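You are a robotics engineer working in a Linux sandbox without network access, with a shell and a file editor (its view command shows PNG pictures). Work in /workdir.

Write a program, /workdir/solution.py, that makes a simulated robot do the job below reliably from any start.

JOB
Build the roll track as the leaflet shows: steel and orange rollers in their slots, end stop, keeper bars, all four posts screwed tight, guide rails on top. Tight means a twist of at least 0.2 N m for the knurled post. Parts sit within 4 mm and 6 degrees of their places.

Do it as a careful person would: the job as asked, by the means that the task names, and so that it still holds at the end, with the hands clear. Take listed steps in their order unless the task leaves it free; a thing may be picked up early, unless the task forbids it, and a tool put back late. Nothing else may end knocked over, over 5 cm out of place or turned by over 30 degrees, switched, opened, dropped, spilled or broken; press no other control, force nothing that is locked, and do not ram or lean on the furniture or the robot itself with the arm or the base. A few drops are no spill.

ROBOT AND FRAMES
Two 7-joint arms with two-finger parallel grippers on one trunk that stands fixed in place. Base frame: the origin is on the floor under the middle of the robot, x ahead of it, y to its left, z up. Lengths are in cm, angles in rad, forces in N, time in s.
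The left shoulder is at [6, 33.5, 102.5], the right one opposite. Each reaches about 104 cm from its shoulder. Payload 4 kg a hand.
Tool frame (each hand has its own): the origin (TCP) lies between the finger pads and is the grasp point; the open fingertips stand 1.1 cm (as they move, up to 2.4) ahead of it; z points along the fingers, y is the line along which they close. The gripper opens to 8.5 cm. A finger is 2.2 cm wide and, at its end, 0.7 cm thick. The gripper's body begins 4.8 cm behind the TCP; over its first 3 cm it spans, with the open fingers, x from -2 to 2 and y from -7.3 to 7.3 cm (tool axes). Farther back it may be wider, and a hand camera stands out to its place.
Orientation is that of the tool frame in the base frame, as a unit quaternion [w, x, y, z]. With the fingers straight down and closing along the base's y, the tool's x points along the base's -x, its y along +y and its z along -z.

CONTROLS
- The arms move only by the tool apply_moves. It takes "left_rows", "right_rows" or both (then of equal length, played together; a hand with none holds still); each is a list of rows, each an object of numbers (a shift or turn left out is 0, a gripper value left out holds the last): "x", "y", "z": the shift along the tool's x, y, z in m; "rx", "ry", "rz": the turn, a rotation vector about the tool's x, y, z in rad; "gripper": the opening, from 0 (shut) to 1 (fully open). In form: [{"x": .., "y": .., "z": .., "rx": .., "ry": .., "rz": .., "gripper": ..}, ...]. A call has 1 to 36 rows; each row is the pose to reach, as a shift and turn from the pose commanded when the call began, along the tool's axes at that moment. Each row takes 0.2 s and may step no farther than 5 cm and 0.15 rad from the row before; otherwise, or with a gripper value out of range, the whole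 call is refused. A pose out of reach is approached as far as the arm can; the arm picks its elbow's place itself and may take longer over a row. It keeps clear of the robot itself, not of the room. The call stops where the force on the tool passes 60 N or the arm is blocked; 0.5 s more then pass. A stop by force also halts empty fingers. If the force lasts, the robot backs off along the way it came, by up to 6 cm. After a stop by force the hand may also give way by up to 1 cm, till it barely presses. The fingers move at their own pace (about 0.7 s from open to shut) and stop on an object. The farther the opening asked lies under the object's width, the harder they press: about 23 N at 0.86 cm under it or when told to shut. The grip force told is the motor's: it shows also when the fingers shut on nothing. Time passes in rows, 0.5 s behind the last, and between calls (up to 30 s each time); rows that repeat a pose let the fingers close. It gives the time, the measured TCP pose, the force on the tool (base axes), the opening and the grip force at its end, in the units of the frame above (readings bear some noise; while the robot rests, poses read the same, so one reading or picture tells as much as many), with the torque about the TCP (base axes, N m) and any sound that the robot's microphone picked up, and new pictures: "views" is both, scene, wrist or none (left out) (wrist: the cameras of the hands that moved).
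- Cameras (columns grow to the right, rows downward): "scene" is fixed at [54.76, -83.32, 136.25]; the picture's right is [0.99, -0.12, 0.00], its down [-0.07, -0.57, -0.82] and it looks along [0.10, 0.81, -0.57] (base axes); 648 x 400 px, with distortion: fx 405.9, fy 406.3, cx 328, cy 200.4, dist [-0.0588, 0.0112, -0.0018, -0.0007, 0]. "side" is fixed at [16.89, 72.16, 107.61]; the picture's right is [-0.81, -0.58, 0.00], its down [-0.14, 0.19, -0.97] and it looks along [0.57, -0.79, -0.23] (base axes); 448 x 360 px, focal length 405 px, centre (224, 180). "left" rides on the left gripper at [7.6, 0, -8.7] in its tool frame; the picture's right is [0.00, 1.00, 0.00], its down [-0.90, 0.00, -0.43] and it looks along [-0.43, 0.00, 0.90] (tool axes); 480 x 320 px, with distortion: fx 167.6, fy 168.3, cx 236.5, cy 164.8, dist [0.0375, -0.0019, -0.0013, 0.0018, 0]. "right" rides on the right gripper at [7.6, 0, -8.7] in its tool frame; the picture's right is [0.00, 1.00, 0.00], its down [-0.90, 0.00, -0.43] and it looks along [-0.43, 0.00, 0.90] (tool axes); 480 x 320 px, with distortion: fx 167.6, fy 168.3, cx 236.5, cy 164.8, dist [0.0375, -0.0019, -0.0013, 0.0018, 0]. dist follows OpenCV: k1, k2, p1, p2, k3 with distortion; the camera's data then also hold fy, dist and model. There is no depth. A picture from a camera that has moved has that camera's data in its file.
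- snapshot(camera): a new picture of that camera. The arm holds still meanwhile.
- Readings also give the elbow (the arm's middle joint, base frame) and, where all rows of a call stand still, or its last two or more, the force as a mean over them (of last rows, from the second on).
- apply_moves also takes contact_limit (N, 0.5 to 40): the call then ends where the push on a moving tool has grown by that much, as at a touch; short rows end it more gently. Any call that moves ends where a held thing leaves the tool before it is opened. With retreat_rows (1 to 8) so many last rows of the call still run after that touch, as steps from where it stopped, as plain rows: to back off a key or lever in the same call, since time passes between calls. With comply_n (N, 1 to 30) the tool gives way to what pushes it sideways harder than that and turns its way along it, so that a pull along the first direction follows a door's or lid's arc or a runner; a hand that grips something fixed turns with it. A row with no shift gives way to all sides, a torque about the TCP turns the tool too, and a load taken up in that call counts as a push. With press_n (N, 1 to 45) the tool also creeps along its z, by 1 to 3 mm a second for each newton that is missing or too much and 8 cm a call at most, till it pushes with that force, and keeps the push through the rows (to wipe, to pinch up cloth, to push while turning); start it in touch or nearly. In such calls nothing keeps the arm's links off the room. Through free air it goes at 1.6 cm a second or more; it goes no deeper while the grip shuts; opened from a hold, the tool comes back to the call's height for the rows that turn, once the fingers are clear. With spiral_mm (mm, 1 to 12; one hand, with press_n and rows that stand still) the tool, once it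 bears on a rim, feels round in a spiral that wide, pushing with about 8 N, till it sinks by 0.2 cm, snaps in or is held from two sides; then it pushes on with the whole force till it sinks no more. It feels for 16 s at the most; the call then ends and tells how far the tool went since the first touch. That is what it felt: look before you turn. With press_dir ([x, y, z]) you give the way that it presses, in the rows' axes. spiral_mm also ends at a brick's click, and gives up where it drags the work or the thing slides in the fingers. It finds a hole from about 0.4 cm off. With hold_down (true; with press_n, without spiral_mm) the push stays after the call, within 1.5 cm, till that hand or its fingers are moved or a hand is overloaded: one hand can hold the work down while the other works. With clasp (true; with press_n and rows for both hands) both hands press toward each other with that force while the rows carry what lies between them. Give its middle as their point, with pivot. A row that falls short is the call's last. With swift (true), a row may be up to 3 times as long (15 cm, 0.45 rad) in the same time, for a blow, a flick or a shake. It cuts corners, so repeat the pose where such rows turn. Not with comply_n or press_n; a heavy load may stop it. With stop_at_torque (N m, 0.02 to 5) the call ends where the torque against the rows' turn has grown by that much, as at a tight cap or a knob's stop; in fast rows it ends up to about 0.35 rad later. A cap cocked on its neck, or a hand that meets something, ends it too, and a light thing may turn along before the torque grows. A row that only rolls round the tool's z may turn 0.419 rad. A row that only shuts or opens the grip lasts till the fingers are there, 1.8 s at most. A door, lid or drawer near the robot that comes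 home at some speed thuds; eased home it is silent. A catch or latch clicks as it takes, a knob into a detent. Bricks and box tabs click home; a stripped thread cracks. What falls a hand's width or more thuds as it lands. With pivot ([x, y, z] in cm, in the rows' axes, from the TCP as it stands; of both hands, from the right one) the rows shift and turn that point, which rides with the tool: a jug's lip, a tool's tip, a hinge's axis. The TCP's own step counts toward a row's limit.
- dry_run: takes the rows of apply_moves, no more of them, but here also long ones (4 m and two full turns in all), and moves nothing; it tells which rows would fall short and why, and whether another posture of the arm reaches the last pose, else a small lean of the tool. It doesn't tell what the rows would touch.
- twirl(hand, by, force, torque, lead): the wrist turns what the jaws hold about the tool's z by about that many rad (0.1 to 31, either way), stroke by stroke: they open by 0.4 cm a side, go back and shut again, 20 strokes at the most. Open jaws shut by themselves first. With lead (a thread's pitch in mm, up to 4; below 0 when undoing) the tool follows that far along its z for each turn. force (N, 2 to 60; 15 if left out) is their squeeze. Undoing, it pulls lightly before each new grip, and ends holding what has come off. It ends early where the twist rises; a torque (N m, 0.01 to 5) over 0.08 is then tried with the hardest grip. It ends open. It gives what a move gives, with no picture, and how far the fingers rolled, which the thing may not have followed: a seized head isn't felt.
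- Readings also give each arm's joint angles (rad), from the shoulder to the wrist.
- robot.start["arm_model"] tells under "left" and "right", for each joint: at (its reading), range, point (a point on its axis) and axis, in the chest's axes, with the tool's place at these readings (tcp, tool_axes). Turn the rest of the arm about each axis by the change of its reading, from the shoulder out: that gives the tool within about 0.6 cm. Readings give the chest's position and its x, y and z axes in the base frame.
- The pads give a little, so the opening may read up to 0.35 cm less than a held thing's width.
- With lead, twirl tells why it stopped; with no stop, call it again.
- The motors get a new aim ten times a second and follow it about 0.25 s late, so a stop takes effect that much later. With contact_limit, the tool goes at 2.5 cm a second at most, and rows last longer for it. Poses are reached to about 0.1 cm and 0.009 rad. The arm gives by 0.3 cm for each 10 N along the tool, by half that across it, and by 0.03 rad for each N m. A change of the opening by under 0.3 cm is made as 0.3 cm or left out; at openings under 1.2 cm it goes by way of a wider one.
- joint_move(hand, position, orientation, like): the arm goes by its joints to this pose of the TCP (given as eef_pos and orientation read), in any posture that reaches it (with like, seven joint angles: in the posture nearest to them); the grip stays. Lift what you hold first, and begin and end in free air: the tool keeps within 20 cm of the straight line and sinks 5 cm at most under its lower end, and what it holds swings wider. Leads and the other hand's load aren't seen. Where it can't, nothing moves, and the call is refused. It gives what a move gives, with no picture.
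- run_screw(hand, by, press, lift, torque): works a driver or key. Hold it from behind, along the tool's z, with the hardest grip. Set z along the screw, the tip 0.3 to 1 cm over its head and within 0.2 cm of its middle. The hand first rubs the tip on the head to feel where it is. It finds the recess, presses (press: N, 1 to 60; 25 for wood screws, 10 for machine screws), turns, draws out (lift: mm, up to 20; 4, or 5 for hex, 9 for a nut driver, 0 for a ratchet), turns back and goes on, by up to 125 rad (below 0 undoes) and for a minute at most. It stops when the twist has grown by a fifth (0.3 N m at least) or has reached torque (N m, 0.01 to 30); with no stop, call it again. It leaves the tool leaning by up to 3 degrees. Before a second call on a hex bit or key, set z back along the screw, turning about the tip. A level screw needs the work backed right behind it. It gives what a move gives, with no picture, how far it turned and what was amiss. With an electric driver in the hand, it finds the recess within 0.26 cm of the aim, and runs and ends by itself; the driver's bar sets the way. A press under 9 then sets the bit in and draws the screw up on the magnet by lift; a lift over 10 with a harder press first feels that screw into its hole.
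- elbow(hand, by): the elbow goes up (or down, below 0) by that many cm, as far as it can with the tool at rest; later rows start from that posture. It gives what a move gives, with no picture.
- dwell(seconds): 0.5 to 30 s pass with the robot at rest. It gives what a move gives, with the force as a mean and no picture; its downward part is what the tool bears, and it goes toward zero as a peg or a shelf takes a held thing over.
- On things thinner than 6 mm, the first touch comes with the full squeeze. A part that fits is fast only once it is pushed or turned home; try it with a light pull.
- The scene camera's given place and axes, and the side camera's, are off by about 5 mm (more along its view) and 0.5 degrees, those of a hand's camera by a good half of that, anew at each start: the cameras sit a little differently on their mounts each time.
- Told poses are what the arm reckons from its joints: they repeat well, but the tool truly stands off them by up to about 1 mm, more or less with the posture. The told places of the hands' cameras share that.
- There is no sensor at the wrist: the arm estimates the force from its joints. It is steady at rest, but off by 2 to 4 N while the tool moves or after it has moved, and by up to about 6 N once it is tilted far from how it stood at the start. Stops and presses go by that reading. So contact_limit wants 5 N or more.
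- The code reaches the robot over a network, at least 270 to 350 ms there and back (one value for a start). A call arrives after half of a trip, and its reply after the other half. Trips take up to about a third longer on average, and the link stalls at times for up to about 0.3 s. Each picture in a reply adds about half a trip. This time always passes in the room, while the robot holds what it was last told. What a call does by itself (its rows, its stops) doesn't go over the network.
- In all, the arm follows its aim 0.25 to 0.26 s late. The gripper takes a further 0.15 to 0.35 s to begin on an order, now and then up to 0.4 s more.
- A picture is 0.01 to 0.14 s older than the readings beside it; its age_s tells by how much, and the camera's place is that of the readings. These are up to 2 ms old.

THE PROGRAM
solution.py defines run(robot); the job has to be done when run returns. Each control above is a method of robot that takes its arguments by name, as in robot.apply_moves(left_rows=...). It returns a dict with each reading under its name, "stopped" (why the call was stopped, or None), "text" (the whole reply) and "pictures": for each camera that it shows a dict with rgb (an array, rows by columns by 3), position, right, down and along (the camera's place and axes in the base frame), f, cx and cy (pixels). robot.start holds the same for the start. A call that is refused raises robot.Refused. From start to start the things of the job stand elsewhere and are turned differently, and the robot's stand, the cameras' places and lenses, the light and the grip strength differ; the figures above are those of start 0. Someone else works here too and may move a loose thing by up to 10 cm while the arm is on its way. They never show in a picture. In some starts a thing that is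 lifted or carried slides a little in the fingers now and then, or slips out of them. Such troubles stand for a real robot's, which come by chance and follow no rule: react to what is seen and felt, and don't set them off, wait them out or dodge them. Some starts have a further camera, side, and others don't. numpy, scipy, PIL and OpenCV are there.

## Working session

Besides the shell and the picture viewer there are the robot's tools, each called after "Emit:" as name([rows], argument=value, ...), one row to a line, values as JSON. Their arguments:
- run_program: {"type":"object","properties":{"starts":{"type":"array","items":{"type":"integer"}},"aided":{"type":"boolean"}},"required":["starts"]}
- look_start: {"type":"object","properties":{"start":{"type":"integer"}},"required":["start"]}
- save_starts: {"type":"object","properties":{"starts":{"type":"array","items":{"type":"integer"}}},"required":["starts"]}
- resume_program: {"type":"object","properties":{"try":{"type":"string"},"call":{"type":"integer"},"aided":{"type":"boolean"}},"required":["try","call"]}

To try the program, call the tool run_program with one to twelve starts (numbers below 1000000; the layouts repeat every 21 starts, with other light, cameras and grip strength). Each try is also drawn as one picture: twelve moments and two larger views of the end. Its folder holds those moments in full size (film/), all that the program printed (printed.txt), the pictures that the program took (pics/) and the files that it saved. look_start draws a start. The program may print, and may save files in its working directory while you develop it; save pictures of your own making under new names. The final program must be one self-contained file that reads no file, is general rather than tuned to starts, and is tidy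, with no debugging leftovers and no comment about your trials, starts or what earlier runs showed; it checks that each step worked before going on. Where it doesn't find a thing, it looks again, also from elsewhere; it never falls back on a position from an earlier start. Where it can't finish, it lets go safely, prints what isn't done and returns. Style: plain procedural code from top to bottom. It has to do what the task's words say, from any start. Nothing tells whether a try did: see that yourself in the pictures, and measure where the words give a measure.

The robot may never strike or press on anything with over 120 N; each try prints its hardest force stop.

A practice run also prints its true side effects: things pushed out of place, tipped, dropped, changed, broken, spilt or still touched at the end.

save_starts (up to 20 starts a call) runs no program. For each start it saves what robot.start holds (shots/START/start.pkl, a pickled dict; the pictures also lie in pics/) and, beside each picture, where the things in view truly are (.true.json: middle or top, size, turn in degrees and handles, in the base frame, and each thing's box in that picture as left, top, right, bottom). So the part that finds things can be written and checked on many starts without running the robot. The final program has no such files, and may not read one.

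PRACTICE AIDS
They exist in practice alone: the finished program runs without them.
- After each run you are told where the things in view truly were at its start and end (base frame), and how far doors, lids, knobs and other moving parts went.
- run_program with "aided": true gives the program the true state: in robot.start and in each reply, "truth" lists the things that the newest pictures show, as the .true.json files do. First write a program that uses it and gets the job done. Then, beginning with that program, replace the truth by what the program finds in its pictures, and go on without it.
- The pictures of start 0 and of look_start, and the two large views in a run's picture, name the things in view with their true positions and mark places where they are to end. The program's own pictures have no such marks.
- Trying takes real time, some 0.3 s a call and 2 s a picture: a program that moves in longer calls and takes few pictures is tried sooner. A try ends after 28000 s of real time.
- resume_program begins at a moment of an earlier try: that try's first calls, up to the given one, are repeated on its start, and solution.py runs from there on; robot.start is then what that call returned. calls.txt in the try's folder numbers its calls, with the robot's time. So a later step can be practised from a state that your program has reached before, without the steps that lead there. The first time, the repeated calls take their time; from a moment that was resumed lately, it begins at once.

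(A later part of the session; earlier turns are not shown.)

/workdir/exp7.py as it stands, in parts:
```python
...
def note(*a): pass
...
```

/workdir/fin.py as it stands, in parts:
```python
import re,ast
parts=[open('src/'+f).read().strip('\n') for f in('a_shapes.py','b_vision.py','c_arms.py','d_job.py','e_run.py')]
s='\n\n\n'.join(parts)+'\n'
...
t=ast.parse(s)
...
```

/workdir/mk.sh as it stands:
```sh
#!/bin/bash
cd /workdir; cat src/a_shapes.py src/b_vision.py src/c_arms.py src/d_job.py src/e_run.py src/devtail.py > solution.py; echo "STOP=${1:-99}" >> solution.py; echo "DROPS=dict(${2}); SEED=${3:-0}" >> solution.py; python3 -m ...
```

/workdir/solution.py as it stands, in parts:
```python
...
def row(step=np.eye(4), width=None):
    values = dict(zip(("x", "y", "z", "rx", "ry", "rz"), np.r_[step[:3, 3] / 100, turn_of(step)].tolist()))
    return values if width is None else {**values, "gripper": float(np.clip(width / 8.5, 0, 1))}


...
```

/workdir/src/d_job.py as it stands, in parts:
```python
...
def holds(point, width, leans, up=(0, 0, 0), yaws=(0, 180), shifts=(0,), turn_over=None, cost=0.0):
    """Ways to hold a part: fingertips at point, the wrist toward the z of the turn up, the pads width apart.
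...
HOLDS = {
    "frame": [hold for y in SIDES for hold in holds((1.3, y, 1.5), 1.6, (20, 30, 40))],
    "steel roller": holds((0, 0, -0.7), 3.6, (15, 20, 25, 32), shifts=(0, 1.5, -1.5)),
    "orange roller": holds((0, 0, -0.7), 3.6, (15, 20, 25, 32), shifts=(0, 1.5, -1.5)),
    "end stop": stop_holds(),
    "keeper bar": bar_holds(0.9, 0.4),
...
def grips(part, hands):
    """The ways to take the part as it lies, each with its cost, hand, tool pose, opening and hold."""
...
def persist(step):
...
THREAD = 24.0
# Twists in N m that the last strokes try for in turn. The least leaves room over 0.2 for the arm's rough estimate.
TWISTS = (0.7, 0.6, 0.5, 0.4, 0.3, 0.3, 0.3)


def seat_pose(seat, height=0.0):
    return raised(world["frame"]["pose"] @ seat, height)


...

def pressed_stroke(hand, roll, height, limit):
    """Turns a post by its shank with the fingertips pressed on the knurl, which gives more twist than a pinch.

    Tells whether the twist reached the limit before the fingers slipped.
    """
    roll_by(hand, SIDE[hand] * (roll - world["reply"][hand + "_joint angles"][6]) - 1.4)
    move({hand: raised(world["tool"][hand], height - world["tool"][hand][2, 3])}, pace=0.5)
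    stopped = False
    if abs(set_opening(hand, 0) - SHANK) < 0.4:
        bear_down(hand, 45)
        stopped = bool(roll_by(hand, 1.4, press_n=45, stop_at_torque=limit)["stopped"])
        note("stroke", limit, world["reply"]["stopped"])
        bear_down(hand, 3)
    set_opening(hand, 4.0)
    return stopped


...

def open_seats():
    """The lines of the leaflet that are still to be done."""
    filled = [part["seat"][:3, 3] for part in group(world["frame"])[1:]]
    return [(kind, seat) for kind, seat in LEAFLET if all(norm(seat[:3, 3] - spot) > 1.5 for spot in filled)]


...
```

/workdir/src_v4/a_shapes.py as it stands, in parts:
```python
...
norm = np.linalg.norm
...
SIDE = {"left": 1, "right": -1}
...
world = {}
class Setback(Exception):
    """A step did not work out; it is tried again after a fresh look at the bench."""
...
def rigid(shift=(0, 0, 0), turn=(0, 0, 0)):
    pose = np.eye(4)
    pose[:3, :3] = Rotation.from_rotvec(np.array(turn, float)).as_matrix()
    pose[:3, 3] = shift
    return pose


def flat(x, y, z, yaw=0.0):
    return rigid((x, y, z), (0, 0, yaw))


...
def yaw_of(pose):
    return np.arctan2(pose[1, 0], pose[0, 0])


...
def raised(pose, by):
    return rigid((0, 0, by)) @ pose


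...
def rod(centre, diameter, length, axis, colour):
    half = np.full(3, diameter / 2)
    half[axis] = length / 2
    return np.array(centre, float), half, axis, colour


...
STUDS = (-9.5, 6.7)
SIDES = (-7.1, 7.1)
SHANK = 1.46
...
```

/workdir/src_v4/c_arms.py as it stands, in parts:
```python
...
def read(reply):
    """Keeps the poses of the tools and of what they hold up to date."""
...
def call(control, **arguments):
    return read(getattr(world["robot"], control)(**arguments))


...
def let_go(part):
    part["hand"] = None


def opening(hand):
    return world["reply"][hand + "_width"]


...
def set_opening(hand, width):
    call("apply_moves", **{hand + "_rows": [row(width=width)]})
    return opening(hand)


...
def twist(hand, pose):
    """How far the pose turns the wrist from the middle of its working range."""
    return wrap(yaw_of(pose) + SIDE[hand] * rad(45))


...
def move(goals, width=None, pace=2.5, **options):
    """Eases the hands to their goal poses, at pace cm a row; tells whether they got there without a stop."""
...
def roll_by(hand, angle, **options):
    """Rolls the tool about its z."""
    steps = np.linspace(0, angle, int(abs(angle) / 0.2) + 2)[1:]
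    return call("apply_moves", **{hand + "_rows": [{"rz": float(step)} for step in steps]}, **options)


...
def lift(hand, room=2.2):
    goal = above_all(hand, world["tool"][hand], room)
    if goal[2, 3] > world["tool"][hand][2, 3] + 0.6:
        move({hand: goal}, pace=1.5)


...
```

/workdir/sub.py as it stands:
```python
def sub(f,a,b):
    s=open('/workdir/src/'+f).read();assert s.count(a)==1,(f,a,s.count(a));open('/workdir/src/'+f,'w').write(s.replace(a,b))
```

```bash
cd /workdir; cat src/c_arms.py src/e_run.py; cat t_meas.py; ls runs | tail -20
```

```text
# ---------------------------------------------------------------- arms

POSTURE = [0.0, 0.8, -0.4, 1.0, 0.2, 1.35, 1.2]


def read(reply):
    """Keeps the poses of the tools and of what they hold up to date."""
    world["reply"] = reply
    for hand in SIDE:
        w, x, y, z = reply[hand + "_orientation"]
        world["tool"][hand] = rigid(reply[hand + "_eef_pos"], Rotation.from_quat([x, y, z, w]).as_rotvec())
        for part in load(hand):
            part["pose"] = world["tool"][hand] @ part["grip"]
            if opening(hand) < part["width"] - 0.5:
                let_go(part)
                part["lost"] = True
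                raise Setback("the %s slipped out of the fingers" % part["kind"])
    return reply


def call(control, **arguments):
    return read(getattr(world["robot"], control)(**arguments))


def load(hand):
    return [part for part in world["parts"] if part.get("hand") == hand]


def let_go(part):
    part["hand"] = None


def opening(hand):
    return world["reply"][hand + "_width"]


def row(step=np.eye(4), width=None):
    values = dict(zip(("x", "y", "z", "rx", "ry", "rz"), np.r_[step[:3, 3] / 100, turn_of(step)].tolist()))
    return values if width is None else {**values, "gripper": float(np.clip(width / 8.5, 0, 1))}


def set_opening(hand, width):
    call("apply_moves", **{hand + "_rows": [row(width=width)]})
    return opening(hand)


def look(hand):
    picture = call("apply_moves", **{hand + "_rows": [row()]}, views="wrist")["pictures"][hand]
    return make_view(hand, picture, world["tool"][hand], opening(hand))


def tool_pose(point, yaw, lean, width=8.5):
    """The tool with its fingertips at point; its camera stands out toward yaw, and its wrist leans the other way."""
    return flat(*point, yaw) @ rigid(turn=(0, -lean, 0)) @ rigid(turn=(np.pi, 0, 0)) @ rigid((0, 0, -fingertip(width)))


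def twist(hand, pose):
    """How far the pose turns the wrist from the middle of its working range."""
    return wrap(yaw_of(pose) + SIDE[hand] * rad(45))


def in_reach(hand, pose):
    shoulder = np.array(world["reply"]["chest position"]) + (6, 33.5 * SIDE[hand], 0)
    return norm(apply(pose, (0, 0, -31)) - shoulder) < 72.3 and abs(twist(hand, pose)) < rad(105)


def move(goals, width=None, pace=2.5, **options):
    """Eases the hands to their goal poses, at pace cm a row; tells whether they got there without a stop."""
    ways = {hand: inv(world["tool"][hand]) @ goal for hand, goal in goals.items()}
    count = int(np.ceil(max(max(norm(way[:3, 3]) / pace, norm(turn_of(way)) / 0.095, 2) for way in ways.values())))
    shares = np.arange(count + 1) / count
    shares = shares if "contact_limit" in options else shares ** 2 * (3 - 2 * shares)
    for first in range(0, count, 36):
        rows = {}
        for hand, way in ways.items():
            path = [rigid(way[:3, 3] * share, turn_of(way) * share) for share in shares[first:first + 37]]
            rows[hand + "_rows"] = [row(inv(path[0]) @ pose, width) for pose in path[1:]]
        reply = call("apply_moves", **rows, **options)
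        if reply["stopped"] or any("out of reach" in key for key in reply):
            return False
    return True


def lower(hand, goal, limit=8):
    """Goes down gently; tells whether the hand got there. A touch counts when it is felt twice at one height."""
    height = np.inf
    while not move({hand: goal}, pace=0.5, contact_limit=limit):
        height, last = world["tool"][hand][2, 3], height
        if height > last - 0.3:
            return False
    return True


def roll_by(hand, angle, **options):
    """Rolls the tool about its z."""
    steps = np.linspace(0, angle, int(abs(angle) / 0.2) + 2)[1:]
    return call("apply_moves", **{hand + "_rows": [{"rz": float(step)} for step in steps]}, **options)


def bear_down(hand, force):
    call("apply_moves", **{hand + "_rows": [row()] * 10}, press_n=force)


def swing(hand, goal):
    """Goes to a pose high over the bench by the joints, into the arm's working posture."""
    x, y, z, w = Rotation.from_matrix(goal[:3, :3]).as_quat().tolist()
    try:
        call("joint_move", hand=hand, position=goal[:3, 3].tolist(), orientation=[w, x, y, z], like=POSTURE)
    except world["robot"].Refused:
        move({hand: goal})


def underside(hand, pose, width=0.0):
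    """Height of the lowest point of the hand and its load at this pose."""
    return min([extent(hand_shape(width), pose)[0][2]]
               + [apply(pose @ part["grip"], BODIES[part["kind"]])[:, 2].min() for part in load(hand)])


def above_all(hand, pose, room=2.2):
    """The pose, raised as far as is needed for the hand and its load to pass over everything on the bench."""
    top = bodies(others(*load(hand)))[:, 2].max(initial=BENCH + 6.6)
    return raised(pose, max(0.0, top + room - underside(hand, pose)))


def lift(hand, room=2.2):
    goal = above_all(hand, world["tool"][hand], room)
    if goal[2, 3] > world["tool"][hand][2, 3] + 0.6:
        move({hand: goal}, pace=1.5)


def fly(hand, goal, width=None):
    """Goes to a pose above everything on the bench; by the joints where the straight way fails."""
    tool = world["tool"][hand]
    turn = twist(hand, goal) - twist(hand, tool)
    if abs(turn) > 2.4:
        move({hand: flat(*tool[:3, 3], turn / 2) @ rigid(-tool[:3, 3]) @ tool})
    if not move({hand: goal}, width):
        lift(hand, 10)
        swing(hand, raised(goal, 8))
        if not move({hand: goal}, width):
            raise Setback("the %s hand did not get to its place" % hand)


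def retire(hand):
    """Takes a hand out of the way."""
    rest = tool_pose((48, 42 * SIDE[hand], BENCH + 24), -SIDE[hand] * rad(45), rad(10))
    if norm((rest - world["tool"][hand])[:3, 3]) > 3:
        lift(hand)
        fly(hand, rest)


def travel(hand, goal, width=None):
    """Takes the hand over everything on the bench to goal, or to the place above it."""
    retire("left" if hand == "right" else "right")
    lift(hand)
    fly(hand, above_all(hand, goal), width)




def build():
    """Works through the leaflet, and does again what the last look shows not to be in its place."""
    for _ in range(2 * len(LEAFLET)):
        if open_seats():
            persist(install_next)
        if not open_seats():
            persist(inspect)
        if not open_seats():
            return
    raise RuntimeError("parts do not stay in their places")


def stand_down():
    """Lays down what the hands still hold, and takes them clear of the bench."""
    for hand, step in product(SIDE, (empty, retire)):
        try:
            step(hand)
        except (Setback, RuntimeError, world["robot"].Refused) as trouble:
            print("While clearing the %s hand: %s" % (hand, trouble))


def run(robot):
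    begin(robot)
    try:
        survey()
        build()
        persist(push_frame_back)
        print("The roll track is built.")
    except (Setback, RuntimeError, robot.Refused) as trouble:
        left_to_do = [kind for kind, _ in open_seats()] or ["checking the track and pushing it back"]
        print("Stopped: %s. Not done: %s." % (trouble, ", ".join(left_to_do)))
    stand_down()
from op import *
# frame end (x,y,yaw); rollers (x,y,kind); stop; keepers; rails; start posts; end posts
D={
125:((73.1,1.0,-79),[(70.6,12.9,'s'),(73.6,-3.0,'s'),(72.8,2.3,'o'),(71.6,7.6,'s'),(74.6,-8.3,'o')],(75.5,-12.6),[(79.8,3.6),(65.8,.9)],[(79.7,3.6),(65.7,.9)],[(55.6,34.8,-71),(55.9,-31.9,-81),(63,37,-106),(62.2,-33.2,-113)],[(64.3,9,-118),(67.3,-6.9,-40),(78.3,11.6,-154),(81.3,-4.3,-69)]),
126:((73.6,1.2,-96),[(74.7,13.3,'s'),(73,-2.7,'s'),(73.7,2.6,'o'),(74.1,8,'s'),(72.4,-8.1,'o')],(72,-12.5),[(80.8,1.8),(66.7,3.4)],[(80.7,1.8),(66.6,3.3)],[(65.6,38.8,-103),(64.6,-39.9,-75),(60.2,33.2,-106),(62.7,-31.7,-68)],[(81.7,9.9,-174),(79.9,-6.2,-54),(67.5,11.4,-170),(65.8,-4.7,-44)]),
127:((74.2,-1.4,-83),[(72.4,10.6,'s'),(74.5,-5.3,'s'),(75.2,-10.7,'o'),(73.1,5.3,'s'),(74,0,'o')],(75.9,-15.1),[(66.9,-1),(81.1,.9)],[(66.9,-.9),(81,.8)],[(56,32.2,-72),(64,-38.7,-74),(62.9,34.8,-68),(61.5,-31.7,-69)],[(65.9,7.1,-123),(82.1,-7.1,-41),(80,8.9,-117),(68,-9,-24)]),
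128:((74.1,0,-83),[(72.3,12.1,'s'),(74.4,-3.9,'s'),(73.8,1.4,'o'),(73,6.7,'s'),(75.1,-9.3,'o')],(75.8,-13.7),[(80.9,2.4),(66.8,.5)],[(80.9,2.3),(66.8,.4)],[(66,22.1,-89),(57.3,-36,-105),(64.1,35.7,-92),(64.3,-36.5,-59)],[(65.8,8.5,-139),(67.9,-7.5,-69),(79.9,10.4,-140),(82,-5.7,-26)]),
129:((75.8,-.4,-90),[(75.6,11.8,'s'),(75.7,-4.3,'s'),(75.7,1,'o'),(75.6,6.4,'s'),(75.7,-9.8,'o')],(75.8,-14.2),[(82.9,1),(68.7,1)],[(82.8,1.1),(68.6,.9)],[(55.3,30.7,-108),(65.6,-23.5,-92),(59.9,33.4,-77),(64.8,-30.6,-115)],[(68.7,9.1,-173),(68.8,-7.1,-62),(82.9,9.1,-163),(83,-7.1,-83)]),
130:((70.1,-.6,-92),[(70.3,11.6,'s'),(69.8,-4.6,'s'),(70.1,.8,'o'),(70.2,6.2,'s'),(69.7,-10,'o')],(69.6,-14.4),[(77.4,.5),(63.1,1.1)],[(77.2,.5),(63,1)],[(57.6,33.2,-70),(63.2,-37.7,-94),(62.8,36.7,-91),(58.2,-32.4,-123)],[(63.4,9.1,-125),(77,-7.5,-59),(77.6,8.7,-177),(62.8,-7.1,-85)]),
131:((70.3,-.6,-93),[(70.7,11.6,'s'),(69.9,-4.5,'s'),(70.4,.8,'o'),(70.5,6.2,'s'),(69.6,-9.9,'o')],(69.5,-14.4),[(77.4,.4),(63.2,1.2)],[(77.4,.4),(63.2,1.1)],[(55.8,34.4,-97),(66.2,-26.2,-108),(63.6,31.1,-112),(62,-32.7,-58)],[(77.9,8.5,-158),(62.9,-6.9,-80),(63.7,9.3,-172),(77,-7.6,-26)]),
132:((72.6,.4,-79),[(69.9,12.3,'s'),(73.1,-3.5,'s'),(72.2,1.7,'o'),(71,7,'s'),(74.2,-8.9,'o')],(75.2,-13.2),[(79.2,3.2),(65.2,.3)],[(79.1,3.2),(65.3,.3)],[(64.2,37,-109),(55,-33.5,-72),(61.3,30.5,-99),(60.4,-32.6,-92)],[(77.6,11.1,-150),(80.8,-4.8,-26),(63.7,8.3,-143),(66.9,-7.6,-40)]),
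133:((73.6,-1,-83),[(72,11,'s'),(73.8,-5,'s'),(74.4,-10.4,'o'),(72.6,5.6,'s'),(73.3,.3,'o')],(75.1,-14.8),[(66.3,-.5),(80.4,1.2)],[(66.3,-.5),(80.4,1.1)],[(57.9,38,-121),(57.3,-34.1,-112),(66.1,30.3,-60),(62.1,-31.9,-74)],[(79.5,9.2,-170),(81.4,-6.9,-75),(65.4,7.6,-109),(67.3,-8.5,-37)]),
134:((71.4,1.2,-95),[(72.2,13.3,'s'),(70.9,-2.7,'s'),(71.5,2.6,'o'),(71.8,8,'s'),(70.4,-8.1,'o')],(70.1,-12.6),[(78.6,2),(64.4,3.3)],[(78.5,2),(64.3,3.1)],[(54.9,35,-76),(58.2,-35.1,-71),(63.4,32.1,-104),(66.2,-35.5,-94)],[(79.3,10.1,-142),(63.7,-4.9,-52),(65.1,11.3,-168),(77.9,-6.1,145)]),
135:((75.7,.1,-80),[(73.4,12.1,'s'),(76.1,-3.8,'s'),(75.5,1.5,'o'),(74.3,6.8,'s'),(77,-9.1,'o')],(77.9,-13.5),[(82.5,2.7),(68.3,.2)],[(82.4,2.6),(68.4,.2)],[(57.4,36.1,-79),(56.7,-33.5,-90),(62.4,30.6,-94),(61.4,-36.6,-100)],[(81.1,10.7,-130),(69.8,-7.7,-46),(67.1,8.3,-136),(83.8,-5.3,-35)]),
136:((74.4,-.7,-94),[(75.1,11.5,'s'),(74,-4.6,'s'),(74.4,.7,'o'),(74.7,6.1,'s'),(73.6,-10,'o')],(73.4,-14.5),[(81.6,.3),(67.4,1.3)],[(81.5,.2),(67.3,1.1)],[(55.9,31.5,-80),(57.4,-35.1,-54),(60.6,36.9,-61),(65,-33,-102)],[(68,9.3,-137),(81,-7.8,-32),(82.1,8.3,-129),(66.9,-6.9,-141)]),
}
for s,(f,ro,st,ke,ra,p0,p1) in D.items():
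    items=[(('steel' if k=='s' else 'orange')+' roller',(x,y)) for x,y,k in ro]+[('end stop',st)]+[('keeper bar',p) for p in ke]+[('guide rail',p) for p in ra]+[('post',p[:2]) for p in p1]
    best=None
    for dy in np.arange(-.5,.51,.1):
        F=flat(f[0],f[1],0,rad(f[2]+dy))
        e=[min(norm((F@seat)[:2,3]-p) for k2,seat in LEAFLET if k2==k) for k,p in items]
        if best is None or sum(np.square(e))<sum(np.square(best)): best=e
    print(s,'worst %.2f'%max(best),items[int(np.argmax(best))][0],end=' | ')
    run='033_start%d'%s
    P=[(n,)+picture(run,n)[::2] for n in numbers(run)]
    start(run); fr=world['frame']; F=work_place(); world['parts']=[fr]+[{'kind':k,'seat':seat,'pose':F@seat} for k,seat in LEAFLET[:8]]; place(fr,F)
    calls=open('runs/%s/calls.txt'%run).read().splitlines()
    for a,b in zip(p0,p1):
        picks=[(n,T) for n,h,T in P if norm(T[:2,3]-a[:2])<1.0 and T[2,2]<-.995 and T[2,3]<91]
        if not picks: print('  ?  ',end=' ');continue
        n0,T0=picks[-1]
        pl=[(n,T) for n,h,T in P if n>n0 and T[2,2]<-.99 and abs(T[1,3])<14 and 80<T[2,3]<88][:1]
        n1,T1=pl[0]
        v=loadp(run,n1,2.6); fit(group(fr),[v],LEVEL,rigid(middle(fr))); fit(group(fr),[v],LEVEL,rigid(middle(fr))); fy=np.degrees(yaw_of(fr['pose']))
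        over=(a[2]+np.degrees(yaw_of(T1)-yaw_of(T0))-(b[2]-(f[2]-fy))+180)%360-180
        print('%5.1f(%d,%d)'%(over,np.degrees(yaw_of(T0)),match(group(fr),[v])*100),end=' ')
    print()
033_start128
033_start129
033_start130
033_start131
033_start132
033_start133
033_start134
033_start135
033_start136
034_start130
035_start130
036_start130
037_start104
037_start107
037_start118
037_start120
037_start126
037_start128
037_start130
037_start132
```

```bash
cd /workdir; for d in runs/037*; do echo $d; grep -v '^Setback' $d/printed.txt | head -20; done | cut -c1-150 | head -150
```

```text
runs/037_start104
POST left grip 21.9 knurl 82.49 twirled 9.0  fy -79.0
  d0.90 a0.7 z 81.55 81.51 Fz 3 T -0.06 0.09 w 2.59 OVER 9 fy -79  
  d0.90 a0.7 z 81.53 81.52 Fz 1 T 0.03 0.11 w 2.59 OVER 9 fy -79  
  d0.90 a0.7 z 81.63 81.62 Fz 1 T 0.06 0.10 w 2.59 OVER 10 fy -79  
  d0.65 a1.4 z 81.85 81.87 Fz 2 T 0.03 0.14 w 2.59 OVER 11 fy -79  
  d0.65 a1.4 z 81.86 81.88 Fz 2 T -0.09 0.22 w 2.59 OVER 12 fy -79  
  d0.65 a1.4 z 81.89 81.88 Fz 0 T 0.05 0.00 w 2.59 OVER 12 fy -79  
  d0.65 a1.4 z 81.85 81.82 Fz 2 T 0.08 0.15 w 2.57 OVER 13 fy -79  
POST right grip 21.8 knurl 82.52 twirled 7.0  fy -79.0
  d0.50 a1.4 z 81.96 81.97 Fz -1 T 0.19 0.11 w 2.59 OVER 8 fy -79  
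  d0.50 a1.4 z 82.00 81.98 Fz -1 T 0.03 0.07 w 2.59 OVER 8 fy -79  
  d0.80 a1.4 z 81.79 81.73 Fz -1 T 0.20 0.14 w 2.59 OVER 10 fy -79  
  d0.80 a1.4 z 81.79 81.68 Fz 1 T 0.21 0.30 w 2.59 OVER 12 fy -79  
  d0.80 a1.4 z 81.77 81.75 Fz 1 T 0.11 0.33 w 2.59 OVER 12 fy -79  
  d0.80 a1.4 z 81.82 81.73 Fz 1 T 0.07 0.34 w 2.59 OVER 12 fy -79  
  d0.80 a1.4 z 81.77 81.72 Fz 1 T 0.16 0.09 w 2.59 OVER 13 fy -79  
Stopped: done. Not done: checking the track and pushing it back.
runs/037_start107
POST left grip 23.6 knurl 82.44 twirled 10.0  fy -82.0
  d0.50 a1.4 z 82.01 81.98 Fz 3 T 0.11 0.27 w 2.59 OVER 10 fy -82  
  d0.50 a1.4 z 81.97 81.98 Fz 2 T -0.15 0.15 w 2.59 OVER 11 fy -82  
  d0.80 a1.4 z 81.76 81.70 Fz 2 T -0.04 0.11 w 2.56 OVER 14 fy -82  
  d0.80 a1.4 z 81.76 81.68 Fz 3 T 0.19 0.03 w 2.56 OVER 15 fy -82  
  d0.80 a1.4 z 81.75 81.64 Fz 4 T -0.07 -0.06 w 2.59 OVER 16 fy -82  
  d0.80 a1.4 z 81.76 81.69 Fz 3 T -0.03 0.25 w 2.59 OVER 16 fy -82  
  d0.80 a1.4 z 81.76 81.69 Fz 5 T 0.14 0.12 w 2.59 OVER 17 fy -82  
POST right grip 24.0 knurl 82.45 twirled 12.0  fy -82.0
  d0.65 a1.4 z 81.79 81.76 Fz 0 T -0.01 0.09 w 2.59 OVER 14 fy -82  
  d0.65 a1.4 z 81.90 81.81 Fz 3 T -0.19 -0.05 w 2.59 OVER 15 fy -82  
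  d0.65 a1.4 z 81.78 81.78 Fz 0 T -0.30 0.05 w 2.59 OVER 15 fy -82  
  d0.65 a1.4 z 81.91 81.80 Fz 1 T -0.01 0.13 w 2.59 OVER 15 fy -82  
  d0.65 a1.4 z 81.81 81.82 Fz 1 T -0.17 -0.06 w 2.59 OVER 16 fy -82  
  d0.65 a1.4 z 81.85 81.82 Fz 1 T 0.04 -0.10 w 2.59 OVER 16 fy -82  
  d0.65 a1.4 z 81.80 81.77 Fz -0 T -0.09 -0.02 w 2.59 OVER 16 fy -82  
Stopped: done. Not done: checking the track and pushing it back.
runs/037_start118
POST left grip 41.2 knurl 82.39 twirled 12.0  fy -96.0
  d0.90 a0.7 z 81.42 81.40 Fz 2 T -0.04 0.27 w 2.56 OVER 15 fy -96  
  d0.90 a0.7 z 81.48 81.43 Fz 1 T -0.03 0.39 w 2.60 OVER 16 fy -96  
  d0.90 a0.7 z 81.58 81.43 Fz 1 T -0.04 0.29 w 2.60 OVER 17 fy -96  
  d0.65 a1.4 z 81.82 81.74 Fz 3 T -0.09 0.20 w 2.56 OVER 21 fy -96  
  d0.65 a1.4 z 81.82 81.82 Fz 3 T 0.17 0.30 w 2.56 OVER 22 fy -96  
  d0.65 a1.4 z 81.81 81.77 Fz 5 T 0.25 0.11 w 2.56 OVER 23 fy -96  
  d0.65 a1.4 z 81.81 81.76 Fz 3 T 0.00 0.28 w 2.60 OVER 24 fy -96  
POST right grip 41.7 knurl 82.45 twirled 14.0 rque asked for fy -96.0
  d0.50 a1.4 z 82.03 81.97 Fz 1 T 0.05 0.23 w 2.60 OVER 15 fy -96  
  d0.50 a1.4 z 81.92 81.92 Fz -3 T 0.26 0.33 w 2.60 OVER 15 fy -96  
  d0.80 a1.4 z 81.81 81.71 Fz 4 T -0.01 0.06 w 2.60 OVER 23 fy -96  
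  d0.80 a1.4 z 81.81 81.73 Fz 3 T 0.03 0.18 w 2.60 OVER 25 fy -96  
  d0.80 a1.4 z 81.78 81.69 Fz 3 T 0.08 0.27 w 2.60 OVER 26 fy -96  
  d0.80 a1.4 z 81.81 81.69 Fz 4 T 0.13 0.18 w 2.60 OVER 27 fy -96  
  d0.80 a1.4 z 81.80 81.71 Fz 3 T 0.15 0.21 w 2.60 OVER 27 fy -96  
Stopped: done. Not done: checking the track and pushing it back.
runs/037_start120
POST left grip 44.4 knurl 82.40 twirled 12.0 rque asked for fy -89.0
  d0.90 a0.7 z 81.49 81.42 Fz 1 T -0.03 0.50 w 2.57 OVER 19 fy -89  
  d0.90 a0.7 z 81.47 81.39 Fz 0 T -0.16 0.39 w 2.59 OVER 20 fy -89  
  d0.90 a0.7 z 81.45 81.39 Fz -1 T 0.08 0.46 w 2.59 OVER 20 fy -89  
  d0.65 a1.4 z 81.76 81.77 Fz 0 T 0.24 0.32 w 2.59 OVER 21 fy -89  
  d0.65 a1.4 z 81.76 81.79 Fz 1 T -0.24 0.43 w 2.59 OVER 21 fy -89  
  d0.65 a1.4 z 81.78 81.71 Fz 1 T 0.14 0.32 w 2.59 OVER 24 fy -89  
  d0.65 a1.4 z 81.81 81.82 Fz 0 T -0.11 0.37 w 2.59 OVER 24 fy -89  
POST right grip 45.5 knurl 82.46 twirled 13.0 rque asked for fy -89.0
  d0.50 a1.4 z 81.91 81.90 Fz 2 T 0.11 0.57 w 2.59 OVER 17 fy -89  
  d0.50 a1.4 z 82.07 81.93 Fz 1 T 0.42 0.58 w 2.59 OVER 18 fy -89  
  d0.80 a1.4 z 81.77 81.70 Fz 4 T -0.06 0.59 w 2.59 OVER 25 fy -89  
  d0.80 a1.4 z 81.76 81.71 Fz 5 T 0.07 0.69 w 2.59 OVER 27 fy -89  
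  d0.80 a1.4 z 81.75 81.70 Fz 2 T 0.37 0.34 w 2.59 OVER 28 fy -89  
  d0.80 a1.4 z 81.76 81.72 Fz 0 T 0.11 0.60 w 2.59 OVER 28 fy -89  
  d0.80 a1.4 z 81.75 81.70 Fz 1 T 0.25 0.59 w 2.59 OVER 29 fy -89  
Stopped: done. Not done: checking the track and pushing it back.
runs/037_start126
POST left grip 43.4 knurl 82.42 twirled 14.0 rque asked for fy -97.0
  d0.65 a1.4 z 81.81 81.78 Fz 1 T 0.07 0.34 w 2.61 OVER 20 fy -97  
  d0.65 a1.4 z 81.82 81.81 Fz 2 T 0.18 0.27 w 2.61 OVER 20 fy -97  
  d0.65 a1.4 z 81.87 81.82 Fz 2 T -0.01 0.12 w 2.61 OVER 20 fy -97  
  d0.65 a1.4 z 81.85 81.82 Fz 1 T 0.15 0.17 w 2.61 OVER 20 fy -97  
  d0.65 a1.4 z 81.79 81.79 Fz -0 T 0.01 0.24 w 2.61 OVER 21 fy -97  
  d0.65 a1.4 z 81.83 81.79 Fz 1 T -0.30 0.35 w 2.61 OVER 24 fy -97  
  d0.65 a1.4 z 81.84 81.80 Fz 1 T 0.30 0.40 w 2.61 OVER 24 fy -97  
POST right grip 43.6 knurl 82.44 twirled 15.0 rque asked for fy -97.0
  d0.90 a0.7 z 81.65 81.62 Fz 0 T -0.09 0.26 w 2.57 OVER 18 fy -97  
  d0.90 a0.7 z 81.59 81.58 Fz -2 T 0.03 0.28 w 2.61 OVER 21 fy -97  
  d0.90 a0.7 z 81.52 81.42 Fz -1 T -0.13 0.36 w 2.61 OVER 23 fy -97  
  d0.65 a1.4 z 81.81 81.79 Fz -1 T 0.19 0.34 w 2.61 OVER 23 fy -97  
  d0.65 a1.4 z 81.87 81.83 Fz 0 T -0.32 0.18 w 2.61 OVER 24 fy -97  
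  d0.65 a1.4 z 81.86 81.82 Fz -1 T 0.01 0.28 w 2.61 OVER 24 fy -97  
  d0.65 a1.4 z 81.79 81.79 Fz 0 T -0.05 0.25 w 2.61 OVER 24 fy -97  
Stopped: done. Not done: checking the track and pushing it back.
runs/037_start128
POST left grip 27.5 knurl 82.45 twirled 9.0  fy -82.0
  d0.65 a1.4 z 81.81 81.82 Fz -1 T -0.08 0.27 w 2.59 OVER 10 fy -82  
  d0.65 a1.4 z 81.79 81.80 Fz -1 T -0.09 0.21 w 2.59 OVER 10 fy -82  
  d0.65 a1.4 z 81.80 81.81 Fz -1 T -0.02 0.04 w 2.59 OVER 11 fy -82  
  d0.65 a1.4 z 81.77 81.81 Fz -1 T -0.16 0.10 w 2.59 OVER 11 fy -82  
  d0.65 a1.4 z 81.86 81.85 Fz -2 T 0.14 0.06 w 2.59 OVER 11 fy -82  
  d0.65 a1.4 z 81.75 81.77 Fz 0 T -0.10 0.03 w 2.56 OVER 11 fy -82  
  d0.65 a1.4 z 81.81 81.82 Fz -2 T -0.11 0.20 w 2.56 OVER 12 fy -82  
POST right grip 27.7 knurl 82.44 twirled 11.0  fy -82.0
  d0.90 a0.7 z 81.64 81.62 Fz 1 T 0.04 0.14 w 2.59 OVER 11 fy -82  
  d0.90 a0.7 z 81.57 81.58 Fz 1 T 0.08 0.20 w 2.56 OVER 13 fy -82  
  d0.90 a0.7 z 81.56 81.57 Fz 3 T 0.05 0.17 w 2.56 OVER 14 fy -82  
  d0.65 a1.4 z 81.80 81.80 Fz 1 T 0.01 0.06 w 2.59 OVER 15 fy -82  
  d0.65 a1.4 z 81.79 81.79 Fz 0 T 0.04 -0.03 w 2.59 OVER 15 fy -82  
  d0.65 a1.4 z 81.77 81.76 Fz 1 T 0.03 0.11 w 2.59 OVER 15 fy -82  
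  d0.65 a1.4 z 81.87 81.81 Fz -0 T 0.15 0.11 w 2.59 OVER 15 fy -82  
Stopped: done. Not done: checking the track and pushing it back.
runs/037_start130
POST left grip 22.9 knurl 82.45 twirled 8.0  fy -91.0
  d0.50 a1.4 z 81.95 81.98 Fz 0 T 0.01 0.25 w 2.60 OVER 9 fy -91  
  d0.50 a1.4 z 81.98 82.02 Fz 2 T 0.04 0.22 w 2.60 OVER 9 fy -91  
  d0.80 a1.4 z 81.91 81.74 Fz 5 T -0.09 0.25 w 2.55 OVER 14 fy -91  
  d0.80 a1.4 z 81.91 81.76 Fz 6 T 0.14 0.13 w 2.55 OVER 14 fy -91  
  d0.80 a1.4 z 81.90 81.76 Fz 3 T -0.02 0.18 w 2.60 OVER 15 fy -91  
  d0.80 a1.4 z 81.92 81.78 Fz 4 T 0.06 0.23 w 2.60 OVER 16 fy -91  
  d0.80 a1.4 z 81.90 81.76 Fz 3 T -0.01 0.15 w 2.60 OVER 16 fy -91  
POST right grip 23.2 knurl 82.47 twirled 9.0  fy -91.0
  d0.65 a1.4 z 81.90 81.86 Fz 0 T 0.02 0.02 w 2.60 OVER 10 fy -91  
  d0.65 a1.4 z 81.85 81.80 Fz 0 T 0.10 0.00 w 2.60 OVER 10 fy -91  
  d0.65 a1.4 z 81.80 81.81 Fz 0 T 0.04 0.10 w 2.60 OVER 10 fy -91  
  d0.65 a1.4 z 81.89 81.80 Fz -1 T -0.09 0.05 w 2.60 OVER 10 fy -91  
  d0.65 a1.4 z 81.83 81.77 Fz -1 T -0.04 0.10 w 2.60 OVER 11 fy -91  
  d0.65 a1.4 z 81.88 81.84 Fz -0 T 0.20 0.05 w 2.60 OVER 11 fy -91  
  d0.65 a1.4 z 81.89 81.85 Fz 1 T 0.24 0.09 w 2.60 OVER 11 fy -91  
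Stopped: done. Not done: checking the track and pushing it back.
runs/037_start132
POST left grip 29.7 knurl 82.46 twirled 10.0  fy -77.0
  d0.65 a1.4 z 81.83 81.80 Fz 0 T 0.05 0.41 w 2.55 OVER 10 fy -77  
  d0.65 a1.4 z 81.80 81.75 Fz -1 T -0.03 0.24 w 2.60 OVER 14 fy -77  
  d0.65 a1.4 z 81.81 81.81 Fz -0 T 0.02 0.25 w 2.60 OVER 15 fy -77  
  d0.65 a1.4 z 81.85 81.88 Fz -2 T 0.29 0.20 w 2.60 OVER 15 fy -77  
  d0.65 a1.4 z 81.82 81.83 Fz 0 T 0.05 0.19 w 2.60 OVER 15 fy -77  
  d0.65 a1.4 z 81.81 81.83 Fz -1 T 0.16 0.20 w 2.60 OVER 15 fy -77  
  d0.65 a1.4 z 81.80 81.80 Fz -1 T 0.15 0.05 w 2.60 OVER 15 fy -77  
POST right grip 29.9 knurl 82.43 twirled 11.0  fy -77.0
  d0.90 a0.7 z 81.61 81.60 Fz 2 T 0.18 0.10 w 2.60 OVER 13 fy -77  
  d0.90 a0.7 z 81.52 81.45 Fz 2 T -0.01 0.05 w 2.55 OVER 15 fy -77  
  d0.90 a0.7 z 81.45 81.44 Fz -0 T -0.31 0.27 w 2.55 OVER 17 fy -77  
  d0.65 a1.4 z 81.81 81.78 Fz 2 T -0.09 -0.07 w 2.55 OVER 18 fy -77  
  d0.65 a1.4 z 81.82 81.79 Fz 1 T -0.01 -0.13 w 2.60 OVER 18 fy -77  
  d0.65 a1.4 z 81.83 81.77 Fz 4 T 0.06 -0.13 w 2.60 OVER 18 fy -77  
  d0.65 a1.4 z 81.82 81.75 Fz 3 T -0.08 0.08 w 2.60 OVER 18 fy -77  
Stopped: done. Not done: checking the track and pushing it back.
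```

```bash
cd /workdir; cp -r src src_v5; python3 - <<'E'
from sub import sub
s=open('src/d_job.py').read()
a=s.index('def pressed_stroke'); b=s.index('def open_seats')
new='''def deep_stroke(hand, across, limit):
    """Turns a post with the fingertips down at the keeper bar, where the pads get the most twist out of the knurl.

    Tells whether the twist reached the limit before the fingers slipped.
    """
    start = across @ rigid(turn=(0, 0, -STROKE))
    move({hand: raised(start, 0.1)}, KNURL + 0.8)
    move({hand: raised(start, -DEPTH)}, pace=0.4)
    reached = abs(set_opening(hand, 0) - KNURL) < 0.3 and roll_by(hand, STROKE, stop_at_torque=limit)["stopped"]
    note("stroke", limit, opening(hand), world["reply"]["stopped"])
    set_opening(hand, KNURL + 0.8)
    move({hand: raised(world["tool"][hand], DEPTH + 0.1)})
    return bool(reached)


def tighten(part, seat, hand):
    """Twirls the post down its thread and goes on with deep strokes, the more the weaker the grip is.

    Further strokes then have to show that it withstands the twist.
    """
    roll, grip = world["reply"][hand + "_joint angles"][6], world["reply"][hand + "_grasp_force"]
    knurl = (seat_pose(seat) @ HOLDS["post"][0]["tool"])[2, 3]
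    yaw = min((yaw_of(seat_pose(seat)) + flip for flip in (0, np.pi)), key=lambda a: SIDE[hand] * np.sin(a))
    across = flat(*world["tool"][hand][:2, 3], knurl, yaw) @ rigid(turn=(np.pi, 0, 0))
    let_go(part)
    turned = rises = 0
    while turned < 1.7 * THREAD and rises < (1 if turned > THREAD else 3):
        reply = call("twirl", hand=hand, by=15.0, lead=1.0, force=30, torque=0.35)
        turned += reply["fingers rolled"]
        rises += bool(reply["stopped"]) or reply["fingers rolled"] < 13.4
        set_opening(hand, 4.0)
        move({hand: raised(world["tool"][hand], knurl - world["tool"][hand][2, 3])}, pace=0.25, contact_limit=8)
    note("turned", turned, rises, grip)
    roll_by(hand, SIDE[hand] * (roll - world["reply"][hand + "_joint angles"][6]))
    move({hand: raised(across, 0.1)})
    for _ in range(int(np.interp(grip, (20, 30, 40), (12, 6, 2)))):
        deep_stroke(hand, across, MOST_TWIST)
    tight = any(deep_stroke(hand, across, limit) for limit in TEST_TWISTS)
    set_opening(hand, 4.0)
    lift(hand)
    if not tight:
        raise Setback("the post does not get tight")


'''
open('src/d_job.py','w').write(s[:a]+new+s[b:])
sub('d_job.py','''# Twists in N m that the last strokes try for in turn. The least leaves room over 0.2 for the arm's rough estimate.
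TWISTS = (0.7, 0.6, 0.5, 0.4, 0.3, 0.3, 0.3)
''','''# A deep stroke: its turn, and how far under the usual hold on the knurl it grips.
STROKE, DEPTH = 1.4, 0.85
# Twists in N m: the most that a thread is given, and those that the test strokes try for in turn.
MOST_TWIST = 0.7
TEST_TWISTS = (0.35, 0.3, 0.3, 0.3, 0.25, 0.25, 0.2, 0.2)
''')
E
grep -n "SHANK\|2\.6" src/*.py; grep -n "grasp_force\|grip" runs/033_start130/calls.txt | head -3; sed -n 1,5p runs/033_start130/calls.txt | cut -c1-200
```

```text
src/a_shapes.py:85:SHANK = 1.46
src/a_shapes.py:92:    + [box((13.9, 0, 1.5), (3.0, 12.6, 3.0), "yellow"), box((-14.2, 0, 0.7), (2.4, 12.6, 1.4), "blue")]
src/a_shapes.py:99:    "post": [rod((0, 0, 0.75), 2.6, 1.5, 2, "brass"), rod((0, 0, 2.95), SHANK, 2.9, 2, "brass"),
src/b_vision.py:265:            lines = places[:, None] + np.arange(-2.5, 2.6, 0.5)[:, None] * normals[keep, None]
src/d_job.py:130:    ways = holds((0, 0, 0.7), 2.6, (0,), yaws=range(0, 360, 15))
src/d_job.py:134:        ways += holds((0.6, 0, 1.1), 2.6, (lean,), (0, -90, 0), (yaw,), turn_over=to, cost=cost)
src/d_job.py:136:            ways += holds((0.4, 0, 3.6), SHANK, (lean,), (0, -90, 0), (yaw,), turn_over=to, cost=cost + 0.4)
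1 4.4 s joint_move
2 8.6 s joint_move
3 9.8 s apply_moves
4 10.9 s apply_moves
5 12.1 s apply_moves
```

```bash
cd /workdir; python3 - <<'E'
from sub import sub
sub('a_shapes.py','SHANK = 1.46','KNURL, SHANK = 2.6, 1.46')
sub('a_shapes.py','rod((0, 0, 0.75), 2.6, 1.5, 2, "brass")','rod((0, 0, 0.75), KNURL, 1.5, 2, "brass")')
sub('d_job.py','holds((0, 0, 0.7), 2.6,','holds((0, 0, 0.7), KNURL,')
sub('d_job.py','holds((0.6, 0, 1.1), 2.6,','holds((0.6, 0, 1.1), KNURL,')
E
sed -n 78,102p src/a_shapes.py
cat > exp8.py <<'E'

import os
def note(*a): pass
def draw_frame_near(): pass
def build():
    global LEAFLET
    near = min(SIDES, key=lambda y: seat_pose(flat(0, y, 0))[0, 3])
    LEAFLET = [("keeper bar", flat(-1.4, near, 4.5))] + [("post", flat(x, near, 5.4)) for x in STUDS]
    world['v'] = os.urandom(1)[0] % 2
    for _ in range(3): persist(install_next)
    raise RuntimeError('done')
def over(hand):
    r = call("apply_moves", **{hand + "_rows": [row()]}, views="wrist"); T = world["tool"][hand]
    ps = [t['yaw'] for t in r['truth'] if 'post' in t['name'] and norm(np.array(t['centre'][:2]) - T[:2, 3]) < 3]
    fr = [t['yaw'] for t in r['truth'] if 'frame' in t['name']] or [world['fy']]; world['fy'] = fr[0]
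    if not ps: return 999
    rel = ps[0] - fr[0]; world.setdefault('rel0', rel)
    return (world['rel0'] - rel + 180) % 360 - 180
_tighten, _stroke, _roll, _set = tighten, deep_stroke, roll_by, set_opening
def tighten(part, seat, hand):
    global DEPTH
    world['v'] = 1 - world['v']; DEPTH = (.8, .95)[world['v']]
    world.pop('rel0', 0); over(hand); world['first'] = True
    print('POST', hand, 'grip', world['reply'][hand + '_grasp_force'], 'depth', DEPTH)
    _tighten(part, seat, hand)
def roll_by(hand, a, **o):
    world['r0'] = world['reply']; world['r1'] = _roll(hand, a, **o); return world['r1']
def deep_stroke(hand, across, limit):
    if world.pop('first', 0): print('  twirled', over(hand))
    s = _stroke(hand, across, limit); r0, r = world['r0'], world['r1']
    print('  L%.2f z %.2f %.2f Fz %.0f T %.2f %.2f w %.2f OVER %d fy %d' % (limit, r0[hand + '_eef_pos'][2], r[hand + '_eef_pos'][2], r0[hand + '_ft_force'][2], r0[hand + '_ft_torque'][2], r[hand + '_ft_torque'][2], r[hand + '_width'], over(hand), world['fy']), (r['stopped'] or '')[:70], r.get('sound', ''))
    return s
def stand_down(): pass
E
python3 fin.py; cp solution.py final_v4.py; cat exp8.py >> solution.py
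```

```text
            rod((0, 0, 0), 0.8, 15.6, 0, "steel")]


# The frame's x runs from its blue end to its yellow end.
SLOTS = [-12.2 + 5.4 * i for i in range(5)]
STUDS = (-9.5, 6.7)
SIDES = (-7.1, 7.1)
KNURL, SHANK = 2.6, 1.46
TEETH = [-15.4] + [slot + s for slot in SLOTS for s in (-0.47, 0.47)] + [15.4]
SHAPES = {
    "frame": [box((0, y, 1.8), (30.8, 1.6, 3.6), "blue") for y in SIDES]
    + [box(((a + b) / 2, y, 4.05), (b - a, 1.6, 0.9), "blue")
       for y in SIDES for a, b in zip(TEETH[::2], TEETH[1::2])]
    + [rod((x, y, 5.55), 0.8, 2.1, 2, "steel") for y in SIDES for x in STUDS]
    + [box((13.9, 0, 1.5), (3.0, 12.6, 3.0), "yellow"), box((-14.2, 0, 0.7), (2.4, 12.6, 1.4), "blue")]
    + [rod((13.9, y, 3.925), 0.66, 1.85, 2, "steel") for y in (-3.5, 3.5)],
    "steel roller": roller("steel"),
    "orange roller": roller("orange"),
    "end stop": bar(11.0, 2.2, 5.0, 3.5, "iron"),
    "keeper bar": bar(25.2, 1.6, 0.9, 8.1, "steel"),
    "guide rail": bar(25.2, 1.6, 1.2, 8.1, "green"),
    "post": [rod((0, 0, 0.75), KNURL, 1.5, 2, "brass"), rod((0, 0, 2.95), SHANK, 2.9, 2, "brass"),
             rod((0, 0, 5.2), 0.66, 1.6, 2, "brass")],
}
COUNTS = {"frame": 1, "steel roller": 3, "orange roller": 2, "end stop": 1,
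unused top: set()
1477 lines; long: []
```

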